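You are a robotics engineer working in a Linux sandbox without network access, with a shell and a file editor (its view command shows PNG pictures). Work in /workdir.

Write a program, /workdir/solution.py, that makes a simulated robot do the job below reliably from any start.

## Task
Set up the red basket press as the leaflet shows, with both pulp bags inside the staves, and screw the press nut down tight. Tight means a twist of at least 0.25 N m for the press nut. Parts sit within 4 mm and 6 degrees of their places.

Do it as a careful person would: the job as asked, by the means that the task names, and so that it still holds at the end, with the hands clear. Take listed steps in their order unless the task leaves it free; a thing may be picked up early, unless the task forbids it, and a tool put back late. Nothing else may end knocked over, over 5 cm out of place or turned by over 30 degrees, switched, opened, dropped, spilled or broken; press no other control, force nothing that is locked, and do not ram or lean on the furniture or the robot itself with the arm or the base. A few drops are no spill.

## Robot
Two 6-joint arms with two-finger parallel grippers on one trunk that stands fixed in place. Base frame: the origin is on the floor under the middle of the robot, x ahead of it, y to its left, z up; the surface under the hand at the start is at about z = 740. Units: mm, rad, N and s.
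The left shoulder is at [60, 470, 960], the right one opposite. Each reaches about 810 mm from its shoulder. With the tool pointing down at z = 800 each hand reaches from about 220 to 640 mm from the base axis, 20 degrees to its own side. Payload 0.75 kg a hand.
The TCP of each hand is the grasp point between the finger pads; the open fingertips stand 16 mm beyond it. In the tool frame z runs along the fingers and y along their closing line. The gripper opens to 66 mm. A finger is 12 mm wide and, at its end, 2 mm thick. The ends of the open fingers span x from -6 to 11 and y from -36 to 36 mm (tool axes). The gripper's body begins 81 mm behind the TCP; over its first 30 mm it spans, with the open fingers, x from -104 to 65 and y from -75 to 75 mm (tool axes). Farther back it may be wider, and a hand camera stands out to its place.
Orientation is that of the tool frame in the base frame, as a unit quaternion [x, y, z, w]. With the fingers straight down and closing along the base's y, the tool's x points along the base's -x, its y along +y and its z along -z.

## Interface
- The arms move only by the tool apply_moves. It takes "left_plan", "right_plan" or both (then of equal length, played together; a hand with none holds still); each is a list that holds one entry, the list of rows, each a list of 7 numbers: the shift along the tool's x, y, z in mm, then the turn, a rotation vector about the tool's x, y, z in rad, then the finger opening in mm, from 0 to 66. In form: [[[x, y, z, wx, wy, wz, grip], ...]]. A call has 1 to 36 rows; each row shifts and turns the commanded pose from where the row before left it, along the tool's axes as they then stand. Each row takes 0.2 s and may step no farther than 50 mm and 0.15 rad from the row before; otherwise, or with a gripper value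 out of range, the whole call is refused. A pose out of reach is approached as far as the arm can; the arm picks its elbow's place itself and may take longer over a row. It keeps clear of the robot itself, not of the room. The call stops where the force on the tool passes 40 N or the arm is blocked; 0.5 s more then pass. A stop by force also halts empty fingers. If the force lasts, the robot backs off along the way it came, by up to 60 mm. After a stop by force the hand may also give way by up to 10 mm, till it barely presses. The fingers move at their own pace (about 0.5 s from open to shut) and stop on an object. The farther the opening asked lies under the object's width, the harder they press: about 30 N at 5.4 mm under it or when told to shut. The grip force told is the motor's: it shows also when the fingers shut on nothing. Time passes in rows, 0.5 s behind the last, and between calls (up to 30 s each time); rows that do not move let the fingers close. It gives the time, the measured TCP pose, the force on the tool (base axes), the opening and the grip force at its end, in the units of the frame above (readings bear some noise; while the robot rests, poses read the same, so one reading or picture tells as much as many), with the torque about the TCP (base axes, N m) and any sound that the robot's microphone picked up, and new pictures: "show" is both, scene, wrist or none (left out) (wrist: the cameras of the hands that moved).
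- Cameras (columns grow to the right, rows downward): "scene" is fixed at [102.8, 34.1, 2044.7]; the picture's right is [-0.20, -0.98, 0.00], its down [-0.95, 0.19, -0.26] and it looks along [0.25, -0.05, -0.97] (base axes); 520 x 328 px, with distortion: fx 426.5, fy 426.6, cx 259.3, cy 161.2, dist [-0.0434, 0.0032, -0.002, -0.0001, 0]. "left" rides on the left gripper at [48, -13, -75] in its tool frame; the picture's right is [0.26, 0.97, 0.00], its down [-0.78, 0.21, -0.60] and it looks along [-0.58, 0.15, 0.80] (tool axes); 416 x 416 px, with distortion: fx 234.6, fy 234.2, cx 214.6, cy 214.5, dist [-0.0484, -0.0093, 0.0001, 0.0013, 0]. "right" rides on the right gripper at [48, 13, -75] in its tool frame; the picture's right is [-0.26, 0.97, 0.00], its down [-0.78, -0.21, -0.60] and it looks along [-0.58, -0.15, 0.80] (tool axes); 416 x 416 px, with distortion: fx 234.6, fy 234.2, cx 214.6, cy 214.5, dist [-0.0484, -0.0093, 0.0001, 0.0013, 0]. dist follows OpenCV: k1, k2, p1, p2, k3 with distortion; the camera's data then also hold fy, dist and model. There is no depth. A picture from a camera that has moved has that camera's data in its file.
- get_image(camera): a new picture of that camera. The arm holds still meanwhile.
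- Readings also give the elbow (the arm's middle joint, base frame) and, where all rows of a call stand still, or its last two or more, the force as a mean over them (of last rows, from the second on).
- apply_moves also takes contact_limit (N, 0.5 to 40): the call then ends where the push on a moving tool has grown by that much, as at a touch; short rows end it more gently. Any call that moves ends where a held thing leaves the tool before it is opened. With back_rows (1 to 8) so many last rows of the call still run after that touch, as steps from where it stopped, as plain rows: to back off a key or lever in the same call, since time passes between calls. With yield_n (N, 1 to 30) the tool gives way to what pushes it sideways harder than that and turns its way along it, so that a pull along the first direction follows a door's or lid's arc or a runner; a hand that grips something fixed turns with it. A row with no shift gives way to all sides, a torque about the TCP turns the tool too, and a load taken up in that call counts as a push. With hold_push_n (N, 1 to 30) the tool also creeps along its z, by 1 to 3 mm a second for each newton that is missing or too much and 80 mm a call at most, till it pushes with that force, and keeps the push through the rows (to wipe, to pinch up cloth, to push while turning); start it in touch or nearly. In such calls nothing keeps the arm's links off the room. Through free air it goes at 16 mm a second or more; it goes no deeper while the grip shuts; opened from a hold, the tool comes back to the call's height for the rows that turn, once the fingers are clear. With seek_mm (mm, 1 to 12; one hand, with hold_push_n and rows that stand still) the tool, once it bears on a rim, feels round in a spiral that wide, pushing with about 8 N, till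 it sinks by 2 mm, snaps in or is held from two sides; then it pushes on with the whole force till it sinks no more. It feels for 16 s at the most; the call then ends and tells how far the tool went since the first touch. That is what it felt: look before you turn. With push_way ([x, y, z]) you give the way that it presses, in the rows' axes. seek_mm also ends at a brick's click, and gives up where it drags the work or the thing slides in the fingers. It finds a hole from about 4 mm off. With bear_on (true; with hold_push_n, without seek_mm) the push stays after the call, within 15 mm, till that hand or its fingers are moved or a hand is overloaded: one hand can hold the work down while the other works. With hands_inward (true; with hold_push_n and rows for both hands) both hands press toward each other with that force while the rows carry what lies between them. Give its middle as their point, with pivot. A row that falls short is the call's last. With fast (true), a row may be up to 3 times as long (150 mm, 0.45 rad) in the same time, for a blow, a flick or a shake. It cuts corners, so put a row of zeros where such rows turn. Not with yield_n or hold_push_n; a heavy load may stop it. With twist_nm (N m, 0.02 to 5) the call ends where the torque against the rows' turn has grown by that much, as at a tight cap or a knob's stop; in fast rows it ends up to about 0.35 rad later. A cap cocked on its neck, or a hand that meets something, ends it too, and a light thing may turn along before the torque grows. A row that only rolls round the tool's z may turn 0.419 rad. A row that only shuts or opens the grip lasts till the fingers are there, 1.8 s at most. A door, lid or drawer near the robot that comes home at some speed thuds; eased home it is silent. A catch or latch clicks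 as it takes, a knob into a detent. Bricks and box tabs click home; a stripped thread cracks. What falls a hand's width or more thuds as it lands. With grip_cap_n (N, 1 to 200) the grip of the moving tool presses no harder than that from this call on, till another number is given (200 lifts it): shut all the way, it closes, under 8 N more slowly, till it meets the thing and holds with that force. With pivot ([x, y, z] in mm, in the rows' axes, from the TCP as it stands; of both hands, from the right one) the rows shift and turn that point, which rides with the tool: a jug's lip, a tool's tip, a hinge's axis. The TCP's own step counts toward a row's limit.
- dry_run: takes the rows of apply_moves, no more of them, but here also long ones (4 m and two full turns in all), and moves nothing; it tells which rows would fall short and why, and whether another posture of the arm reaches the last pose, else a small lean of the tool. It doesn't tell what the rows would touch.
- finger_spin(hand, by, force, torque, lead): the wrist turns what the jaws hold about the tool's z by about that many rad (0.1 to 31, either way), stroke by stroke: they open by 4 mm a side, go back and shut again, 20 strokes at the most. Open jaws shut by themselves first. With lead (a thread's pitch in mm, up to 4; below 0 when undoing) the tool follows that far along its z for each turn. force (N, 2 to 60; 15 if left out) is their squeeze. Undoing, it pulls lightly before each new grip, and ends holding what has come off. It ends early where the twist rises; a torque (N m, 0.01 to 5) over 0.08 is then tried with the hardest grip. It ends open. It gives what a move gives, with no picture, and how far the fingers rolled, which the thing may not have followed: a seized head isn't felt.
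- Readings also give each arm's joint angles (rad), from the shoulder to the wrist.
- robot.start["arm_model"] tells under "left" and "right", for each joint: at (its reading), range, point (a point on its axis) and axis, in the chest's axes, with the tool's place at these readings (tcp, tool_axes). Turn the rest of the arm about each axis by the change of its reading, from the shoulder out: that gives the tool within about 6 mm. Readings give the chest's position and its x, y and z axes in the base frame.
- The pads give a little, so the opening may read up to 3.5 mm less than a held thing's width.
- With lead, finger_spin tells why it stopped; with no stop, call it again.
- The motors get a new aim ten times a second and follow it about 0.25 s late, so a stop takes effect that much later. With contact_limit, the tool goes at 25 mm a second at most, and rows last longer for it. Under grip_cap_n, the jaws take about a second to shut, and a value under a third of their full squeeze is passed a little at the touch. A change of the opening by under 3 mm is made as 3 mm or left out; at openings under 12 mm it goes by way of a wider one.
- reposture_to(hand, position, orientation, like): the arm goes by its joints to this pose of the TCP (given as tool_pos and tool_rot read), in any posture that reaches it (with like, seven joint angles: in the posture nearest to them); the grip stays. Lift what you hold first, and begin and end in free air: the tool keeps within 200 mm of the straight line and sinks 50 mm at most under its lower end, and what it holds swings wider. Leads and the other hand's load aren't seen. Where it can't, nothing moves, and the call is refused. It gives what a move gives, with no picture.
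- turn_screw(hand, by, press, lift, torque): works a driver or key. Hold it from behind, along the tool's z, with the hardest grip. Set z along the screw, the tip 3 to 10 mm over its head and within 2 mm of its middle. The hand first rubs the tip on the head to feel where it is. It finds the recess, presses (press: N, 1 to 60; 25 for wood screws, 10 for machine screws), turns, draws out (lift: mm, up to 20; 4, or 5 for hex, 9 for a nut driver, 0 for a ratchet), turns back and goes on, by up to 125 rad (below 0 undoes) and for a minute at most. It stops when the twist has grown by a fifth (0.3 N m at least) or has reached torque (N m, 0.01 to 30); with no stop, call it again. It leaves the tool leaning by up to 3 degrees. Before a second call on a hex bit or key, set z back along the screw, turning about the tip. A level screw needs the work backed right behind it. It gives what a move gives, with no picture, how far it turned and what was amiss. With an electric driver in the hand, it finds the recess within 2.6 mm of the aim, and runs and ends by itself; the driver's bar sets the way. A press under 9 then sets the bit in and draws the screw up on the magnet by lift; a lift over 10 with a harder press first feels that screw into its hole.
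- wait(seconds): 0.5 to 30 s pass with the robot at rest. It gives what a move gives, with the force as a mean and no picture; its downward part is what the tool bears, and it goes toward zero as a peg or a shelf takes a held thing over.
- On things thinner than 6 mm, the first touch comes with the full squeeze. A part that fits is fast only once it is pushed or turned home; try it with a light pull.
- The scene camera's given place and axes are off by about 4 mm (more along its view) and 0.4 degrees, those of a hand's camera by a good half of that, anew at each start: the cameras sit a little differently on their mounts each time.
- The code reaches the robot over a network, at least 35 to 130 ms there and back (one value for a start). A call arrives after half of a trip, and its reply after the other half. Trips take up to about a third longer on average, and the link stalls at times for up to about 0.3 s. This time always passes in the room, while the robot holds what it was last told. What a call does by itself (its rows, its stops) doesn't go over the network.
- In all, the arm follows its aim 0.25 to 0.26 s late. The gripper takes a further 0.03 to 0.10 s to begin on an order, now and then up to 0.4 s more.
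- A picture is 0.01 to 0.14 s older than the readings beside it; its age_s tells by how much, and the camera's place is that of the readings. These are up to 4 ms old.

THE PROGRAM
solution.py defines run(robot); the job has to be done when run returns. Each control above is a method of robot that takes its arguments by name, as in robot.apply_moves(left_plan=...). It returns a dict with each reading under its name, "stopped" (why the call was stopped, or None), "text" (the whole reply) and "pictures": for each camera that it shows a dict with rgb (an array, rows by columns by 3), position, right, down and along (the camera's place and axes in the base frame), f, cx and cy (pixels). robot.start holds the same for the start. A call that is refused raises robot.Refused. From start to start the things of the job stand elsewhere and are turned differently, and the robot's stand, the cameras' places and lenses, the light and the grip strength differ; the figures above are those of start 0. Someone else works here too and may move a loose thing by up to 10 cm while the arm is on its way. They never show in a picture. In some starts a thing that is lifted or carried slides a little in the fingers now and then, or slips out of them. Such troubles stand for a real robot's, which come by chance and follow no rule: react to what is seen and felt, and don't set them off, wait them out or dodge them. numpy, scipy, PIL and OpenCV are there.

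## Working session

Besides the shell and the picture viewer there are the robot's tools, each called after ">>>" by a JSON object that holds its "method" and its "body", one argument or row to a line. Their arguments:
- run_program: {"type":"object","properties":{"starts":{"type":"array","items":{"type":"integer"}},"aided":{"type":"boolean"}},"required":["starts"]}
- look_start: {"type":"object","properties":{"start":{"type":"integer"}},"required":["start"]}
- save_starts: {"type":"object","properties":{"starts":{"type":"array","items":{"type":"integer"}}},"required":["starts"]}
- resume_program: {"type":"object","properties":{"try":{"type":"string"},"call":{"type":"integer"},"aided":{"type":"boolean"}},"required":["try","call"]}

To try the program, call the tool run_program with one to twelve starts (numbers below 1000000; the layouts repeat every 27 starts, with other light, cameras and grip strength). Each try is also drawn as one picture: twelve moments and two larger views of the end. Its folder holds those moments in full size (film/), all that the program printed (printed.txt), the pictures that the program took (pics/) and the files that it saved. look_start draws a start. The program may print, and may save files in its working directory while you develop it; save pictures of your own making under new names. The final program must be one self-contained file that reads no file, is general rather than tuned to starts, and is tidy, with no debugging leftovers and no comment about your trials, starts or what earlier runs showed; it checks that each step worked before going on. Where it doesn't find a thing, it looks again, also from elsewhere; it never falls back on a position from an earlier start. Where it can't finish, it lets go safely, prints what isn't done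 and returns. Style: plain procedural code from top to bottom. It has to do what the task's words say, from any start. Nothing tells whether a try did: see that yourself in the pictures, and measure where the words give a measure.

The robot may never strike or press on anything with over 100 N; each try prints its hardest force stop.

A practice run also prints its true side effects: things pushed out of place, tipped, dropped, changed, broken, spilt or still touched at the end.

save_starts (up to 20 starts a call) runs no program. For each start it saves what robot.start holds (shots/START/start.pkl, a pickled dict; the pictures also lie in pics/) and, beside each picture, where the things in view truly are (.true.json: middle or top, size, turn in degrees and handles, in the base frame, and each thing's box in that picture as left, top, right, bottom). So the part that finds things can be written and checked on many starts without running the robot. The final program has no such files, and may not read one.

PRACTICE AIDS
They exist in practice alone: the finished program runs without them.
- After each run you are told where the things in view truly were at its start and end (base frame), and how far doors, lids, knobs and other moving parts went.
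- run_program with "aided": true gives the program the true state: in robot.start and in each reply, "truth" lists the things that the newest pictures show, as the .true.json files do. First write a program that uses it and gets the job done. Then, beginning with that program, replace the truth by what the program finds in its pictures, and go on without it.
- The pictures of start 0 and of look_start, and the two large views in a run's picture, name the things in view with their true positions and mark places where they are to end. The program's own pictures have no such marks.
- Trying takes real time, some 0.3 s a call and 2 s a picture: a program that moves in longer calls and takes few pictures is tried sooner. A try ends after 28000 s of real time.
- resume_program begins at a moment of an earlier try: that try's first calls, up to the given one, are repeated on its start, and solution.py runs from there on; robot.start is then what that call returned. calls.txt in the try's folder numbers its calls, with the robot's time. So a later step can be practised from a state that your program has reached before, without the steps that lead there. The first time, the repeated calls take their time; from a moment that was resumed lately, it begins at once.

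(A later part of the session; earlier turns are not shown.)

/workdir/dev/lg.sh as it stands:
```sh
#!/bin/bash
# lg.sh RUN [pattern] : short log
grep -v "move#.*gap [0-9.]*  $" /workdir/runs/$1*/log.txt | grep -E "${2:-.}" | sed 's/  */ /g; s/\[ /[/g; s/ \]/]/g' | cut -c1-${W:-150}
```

View /workdir/tmp/m.png

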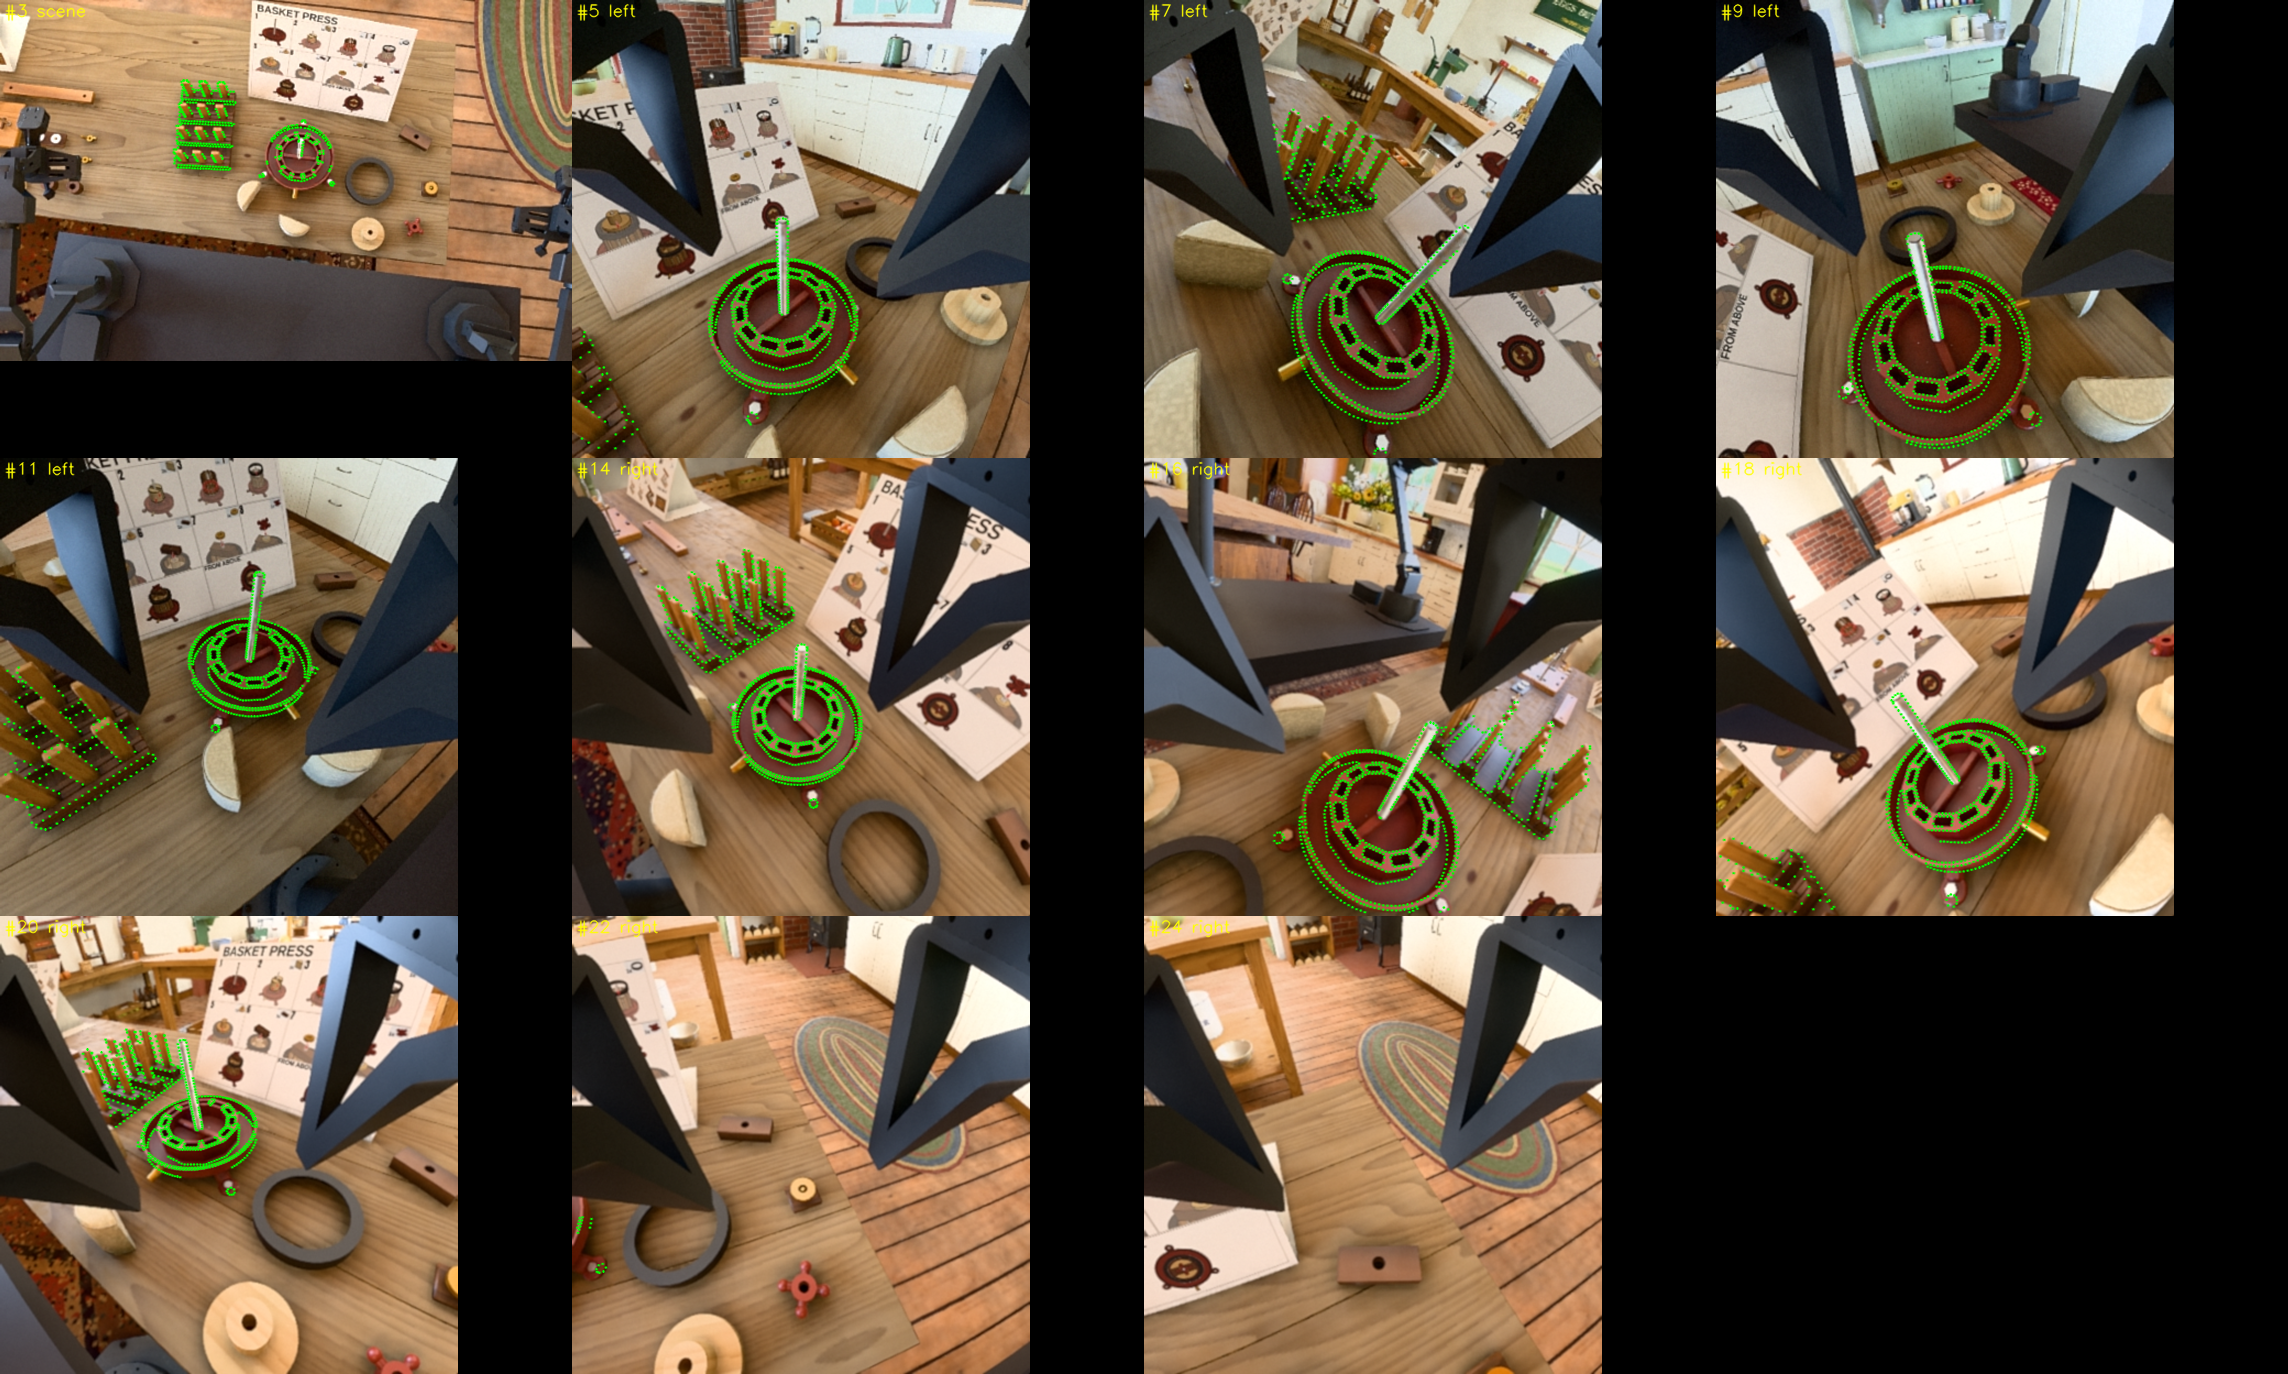

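```bash
cd /workdir; W=150 dev/lg.sh 025 '==|torque|text|fit left nut'; echo; W=150 dev/lg.sh 026 'NUT|STROKE|STOP|text' | (head -8; echo ...; tail -9); echo; for r in 027 028 029; do echo "-- $r"; W=200 dev/lg.sh $r 'NUT|CMD|shut|text'; done
```

```text
== poised [0.3 0.3 13.7 -0.1 -0.3 0.1] sd [0.37 0.34 0.37 0.25 0.25 0.25]
 torque [-0.04, 0.06, 0.01] F [0.7, -1.6, 3.9] gap 27.4
== pushed [0.5 0.4 13.6 0.1 -0.3 -0.] sd [0.38 0.35 0.38 0.25 0.26 0.25]
 torque [-0.12, 0.11, -0.03] F [-0.9, -2.2, 7.0] gap 27.4
== pushed [0.9 1.5 12.2 0.6 -0.5 -0.2] sd [0.42 0.39 0.42 0.26 0.26 0.26]
 torque [-0.13, 0.1, -0.06] F [-1.3, -3.0, 9.9] gap 27.4
== pushed [1. 1.8 11.8 0.9 -0.8 -0.2] sd [0.44 0.42 0.45 0.26 0.26 0.26]
 torque [-0.12, 0.12, -0.01] F [0.1, -1.7, 10.6] gap 27.4
== pushed [1. 1.8 11.8 0.9 -0.8 -0.2] sd [0.44 0.42 0.45 0.26 0.26 0.26]
 torque [-0.12, 0.12, -0.01] F [0.1, -1.7, 10.6] gap 27.4
 fit left nut n=104 sh=0.32 m=0.62 s=11.9 [0.6 1.38 -0.66 1.37 -0.01 0.9] sw 0.05 
== pushed seen [-0.5 1.7 11.1 0.2 0.4 0.7] sd [0.54 0.44 0.35 0.54 0.55 0.46]
== stirred [-0.6 1.6 11. 0.1 0.4 0.8] sd [0.54 0.45 0.36 0.54 0.55 0.46]
 torque [-0.03, -0.06, -0.08] F [-3.4, -4.9, 6.5] gap 27.4
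 fit left nut n=104 sh=0.32 m=0.65 s=4.1 [0.26 0.33 0.22 0.49 -0.48 0.88] sw 0.10 
== stirred seen [-1. 1.7 11.1 0.3 1.1 1.7] sd [0.59 0.49 0.37 0.6 0.59 0.56]
== turned [0.5 1.2 12. 0.5 -0.3 -30.2] sd [0.91 0.89 0.94 0.63 0.62 0.59]
 torque [0.15, 0.07, 0.09] F [2.4, 0.3, 1.5] gap 27.4
 fit left nut n=105 sh=0.33 m=0.63 s=4.9 [-0.63 0.85 -1.58 1.47 0.88 0.63] sw 0.04 
== turned seen [-0.3 0.6 10.5 -0.8 0.9 -29.6] sd [0.82 0.29 0.41 0.5 0.69 0.61]
== turned [1.2 0.8 11.5 0.1 -0.4 -59.9] sd [0.94 0.88 0.96 0.54 0.71 0.63]
 torque [0.15, 0.05, 0.08] F [-4.4, -4.9, 5.7] gap 27.4
 fit left nut n=99 sh=0.31 m=0.62 s=4.9 [0.07 1.48 -0.32 1.13 0.44 1.08] sw 0.04 
== turned seen [0. 1.6 11.1 -0.4 0.8 -58.9] sd [0.78 0.39 0.39 0.5 0.63 0.61]
== turned [0.8 0.4 11.1 0.3 -1. -89.8] sd [0.82 0.9 0.87 0.53 0.65 0.62]
 torque [0.29, -0.36, 0.48] F [-5.9, -7.4, 4.8] gap 27.4
 fit left nut n=67 sh=0.23 m=0.61 s=5.7 [-0.92 0.98 -0.4 0.68 1.18 1.34] sw 0.11 
== turned seen [-0.5 0.8 10.6 -0.8 0.1 -88.5] sd [0.59 0.65 0.42 0.63 0.65 0.6]
== open [-0.5 0.8 10.6 -0.8 0.1 -88.5] sd [1. 1. 2. 2.87 2.87 2.87]
 torque [0.35, -0.16, 0.21] F [-1.9, -2.0, 2.8] gap 46.4
 fit left nut n=58 sh=0.20 m=0.72 s=1.4 [0.48 -0.08 -0.17 -0.01 -0.71 2.53] sw 0.10 
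== open seen [-0.1 1. 10.4 -0. -0.1 -86.] sd [0.63 0.7 0.53 0.94 1.03 0.92]
== lifted [-0.1 1. 10.4 -0. -0.1 -86.] sd [0.63 0.7 0.53 0.94 1.03 0.92]
 torque [0.14, -0.12, 0.09] F [-1.1, -2.1, -1.9] gap 46.4
 fit left nut n=73 sh=0.24 m=0.72 s=0.4 [0.1 -0.06 -0.07 0.11 -0.22 0.11] sw 0.10 
== lifted seen [0. 1. 10.4 0.2 -0.1 -85.9] sd [0.55 0.61 0.43 0.6 0.72 0.65]

NUT 0 [0.16 -0.29 189.77 -0.1 -0.05 34.19] 34.14393753191125
STROKE 0 [0.07 -0.36 187.65 -0.26 -0.37 -0.24] None
STROKE 1 [-0.18 -0.54 186.94 -0.11 -0.33 0.06] None
NUT 2 [0.09 -0.28 188.87 -0.17 -0.08 29.99] 30.060249789628553
STROKE 2 [0.48 0.5 187.31 0.03 -0.2 -0.12] None
STROKE 3 [0.15 0.21 186.44 0. -0.42 0.05] None
NUT 4 [0.18 -0.2 187.91 -0.18 -0.13 30.25] 30.050402175479803
STROKE 4 [0.28 0.23 186.48 -0.19 0.12 -0.05] None
...

-- 027
NUT [179.32 12.86] hand [0.3 0.2 179.1 0. -0.1 12.8] [-0.01, -0.09, -0.05] [1.8, 1.4, -2.7] 25.5
CMD -3 None
NUT [179.32 12.86] hand [0.5 0.6 179.3 -0.1 0.1 10.7] [0.04, 0.31, 0.31] [-2.4, -3.6, 4.3] 25.5
CMD -6 None
NUT [179.8 34.53] hand [0.7 0.9 180. 0. 0.1 7.7] [0.01, 0.35, 0.31] [-3.9, -3.7, 5.0] 25.8
CMD -9 None
NUT [179.95 35.19] hand [1. 1.2 180.9 0.1 0.1 4.8] [0.0, 0.33, 0.34] [-4.1, -3.3, 6.3] 26.2
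CMD -12 None
NUT [180. 35.1] hand [2. 2. 181.7 -0.1 -0.3 1.4] [-0.02, 0.25, 0.24] [-2.5, -2.1, 6.1] 26.2
CMD -15 None
NUT [180.03 35.01] hand [2.7 2.4 182.1 -0. -0.5 -1.6] [0.01, 0.17, 0.14] [0.3, 0.3, 4.0] 26.2
CMD -18 stopped in row 3 (right hand): the held thing left the tool; the commanded pose is now the measured one
NUT [179.95 35.] hand [2.4 4.1 183.3 0.4 -0.7 -4.6] [0.0, 0.03, 0.02] [1.0, 0.7, 1.3] 0.0
CMD -21 None
NUT [180.03 35.04] hand [4. 0.8 182.4 0.3 -0.5 -8.3] [0.03, -0.01, 0.06] [0.6, 0.2, 2.3] 0.0
CMD -24 None
NUT [180.01 34.94] hand [3.4 -0.1 182. 0.3 -0.4 -11.1] [0.04, 0.01, -0.03] [0.9, 0.7, 0.9] 0.0
CMD -27 None
NUT [179.98 34.8] hand [4.3 -1.4 182.5 0.1 -0.8 -14.2] [-0.02, -0.04, 0.04] [0.9, 0.2, 0.9] 0.0
CMD -30 None
NUT [179.99 34.9] hand [2.7 -1.8 182.4 0.2 -0.8 -17.1] [0.0, -0.04, 0.05] [-0.3, -1.0, -0.2] 0.0
CMD -33 None
NUT [179.97 34.95] hand [1.7 -3.5 181.8 -0.2 -0.4 -20.4] [0.03, 0.0, 0.04] [-2.2, -2.6, 0.4] 0.0
CMD -36 None
NUT [179.89 34.93] hand [1.1 -3.3 181.7 -0.1 -0.2 -23.4] [0.03, -0.02, 0.02] [-3.0, -1.8, -0.1] 0.0
NUT [179.89 34.95] hand [1. 0.3 184.5 0.5 -0.4 -23.4] [0.0, -0.02, -0.05] [-0.6, -1.3, 1.0] 65.7
-- 028
NUT [179.78 35.39] hand [1.3 -2.6 206.2 0.1 -0.1 34.9] [0.01, -0.01, 0.06] [-0.2, 0.1, 0.8] 65.4
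NUT [179.88 35.36] hand [-0.1 1.1 195.9 0.1 -0.5 35.8] [-0.03, 0.01, 0.01] [0.3, 0.4, 1.2] 65.4
NUT [179.81 35.67] hand [-0.4 0.4 179.4 0.3 -0.6 35.4] [-0.04, 0.06, 0.02] [0.5, -0.2, 1.7] 65.4
NUT [179.76 35.78] hand [-0.1 -0.4 178.1 0.2 -0.4 35.2] [-0.04, 0.05, -0.07] [0.4, -0.7, 0.7] 58.1
CMD -3 None
NUT [179.76 35.68] hand [0. -0.8 177.7 -0. -0.7 32.2] [0.21, 0.07, 0.31] [6.5, 3.7, -5.3] 57.8
CMD -6 None
NUT [179.71 35.65] hand [-0.3 -1.3 177. -0.1 -0.5 29.1] [0.28, 0.11, 0.31] [6.2, 4.1, -5.5] 57.8
CMD -9 None
NUT [179.71 35.55] hand [-1.4 -1.8 176.7 0.1 -0.3 25.7] [-0.01, -0.07, -0.29] [4.7, 4.0, -5.7] 57.8
CMD -12 None
NUT [179.7 35.89] hand [-2.6 -2.2 176.7 -0.1 0. 23.5] [-0.03, 0.01, 0.05] [-0.5, -0.2, -3.2] 57.4
CMD -15 None
NUT [179.73 35.46] hand [-3.1 -2.2 176.9 -0.4 0. 19.9] [0.07, 0.01, 0.1] [-1.6, -2.3, -2.6] 56.6
CMD -18 None
NUT [179.74 35.46] hand [-3.6 -1.8 176.4 0. -0.2 16.7] [0.0, -0.02, -0.08] [-1.3, -0.7, -1.0] 55.1
CMD -21 None
NUT [179.77 35.62] hand [-3.4 -1.4 176.1 -0.2 -0.4 13.9] [0.18, 0.1, 0.07] [0.7, -0.9, 0.2] 53.6
CMD -24 None
NUT [179.8 35.94] hand [-2.9 -1.1 176.2 -0.1 -0.3 11.4] [0.14, 0.06, 0.13] [-0.1, -0.8, -0.4] 52.8
CMD -27 None
NUT [179.79 37.81] hand [-6.8 3.8 176.5 -0. -0.1 8.7] [0.02, 0.02, 0.12] [-1.9, 0.7, -0.4] 40.7
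NUT [179.83 37.77] hand [-4.8 2.2 177.4 -0.3 -0.4 8.5] [0.01, 0.06, 0.02] [-0.6, -1.0, 0.0] 65.7
-- 029
NUT [179.9 35.63] hand [0.2 -1.6 204.3 -0.2 0.1 34.7] [-0.01, 0.02, 0.07] [0.9, 0.9, 0.8] 65.4
shut [0.0, 0.18, 0.21] 55.9
CMD 0.4 None [0.09, 0.02, 0.24] 56.6 [2.4 1.3 177.8 -0.1 -0.2 13.8]
NUT [179.86 34.89] hand [2.7 1.1 177.5 -0.1 -0.3 13.6] [-0.04, -0.01, 0.08] [2.2, 0.8, -0.1] 66.1
shut [0.07, -0.03, 0.1] 55.9
CMD 0.5 None [0.14, 0.03, 0.28] 57.0 [1.5 0.8 177.8 -0.1 -0.7 13.7]
NUT [179.84 33.3] hand [2.4 -0.7 177.6 -0. -0.5 12.9] [0.01, -0.01, 0.04] [1.4, 0.5, -0.2] 66.1
shut [-0.08, 0.04, 0.24] 55.9
CMD 0.7 None [0.14, 0.08, 0.31] 57.4 [0.9 0. 178.8 -0.6 -0.2 12.1]
NUT [179.85 33.43] hand [1. -0. 178.6 -0.5 -0.1 12.] [0.0, -0.02, 0.01] [0.3, 1.4, -1.0] 66.1
shut [0.05, -0.05, 0.06] 55.5
CMD 1.0 None [0.13, 0.05, 0.26] 57.0 [1.7 0.5 178.2 -0.1 -0.4 12.2]
NUT [179.86 33.13] hand [1.4 0. 177.6 -0.2 -0.3 12.1] [0.02, -0.06, 0.03] [-0.4, 0.2, 0.9] 66.1
```

```bash
cd /workdir; W=150 dev/lg.sh 023 '==|PLAN|shut|text'; grep -h END runs/02[1-6]*/log.txt; tail -3 runs/026_start1/calls.txt | cut -c1-200; cat runs/026_start1/printed.txt | head
```

```text
PLAN hoop right cost 0.1 t5 d92 15.5
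 shut right hoop 12.9 15.5 [-0.95 0.17 -0.75 -0. 0. -0.] 20.1
== sighted [-0.1 -1.1 24. -0. 0.4 -0.1] sd [0.21 0.29 0.62 0.28 0.31 0.54]
== poised [0.3 1.6 23.2 -0. -0. 0.1] sd [0.38 0.45 0.69 0.29 0.32 0.54]
== pushed [-0.3 1.5 13.6 0.1 0. 0.3] sd [0.45 0.51 0.71 0.29 0.33 0.54]
== down [-0.3 1.5 13.6 0.1 0. 0.3] sd [0.45 0.51 0.71 0.29 0.33 0.54]
== seated [0.1 1. 0. 0. -0.1 1.4] sd [0.22 0.24 0.44 0.28 0.19 0.9]
PLAN plate right cost 0.4 t20 d72 40.0
 shut right plate 36.5 40.0 [1.14 1.02 1.21 -0.01 0. 0.01] 20.1
== sighted [1.3 -0.6 94.1 -0.1 0.1 0.1] sd [0.4 0.43 0.63 0.17 0.16 0.61]
== poised [-0.4 -0.6 92.5 -0.1 0.1 -0.1] sd [0.49 0.48 0.66 0.18 0.17 0.61]
== pushed [-0.7 -0.4 85.3 -0.1 0.1 -0.2] sd [0.53 0.52 0.68 0.19 0.17 0.61]
== pushed [-0.9 -0.8 81.2 -0.1 0.1 -0.2] sd [0.56 0.53 0.69 0.19 0.18 0.61]
== down [0.1 0.7 20.3 0.7 -0.9 0.2] sd [0.74 0.73 0.77 0.22 0.2 0.62]
== seated [1.3 -0.2 0.4 -0.2 -0.1 0.] sd [0.44 0.53 0.75 0.23 0.22 1.61]
END calls 223 real 255 cpu 29
END calls 461 real 467 cpu 31
END calls 508 real 91 cpu 8
END calls 575 real 128 cpu 8
END calls 594 real 34 cpu 2
END calls 752 real 380 cpu 7
750 1591.6 s get_image
751 1593.4 s apply_moves
752 1595.7 s apply_moves
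```

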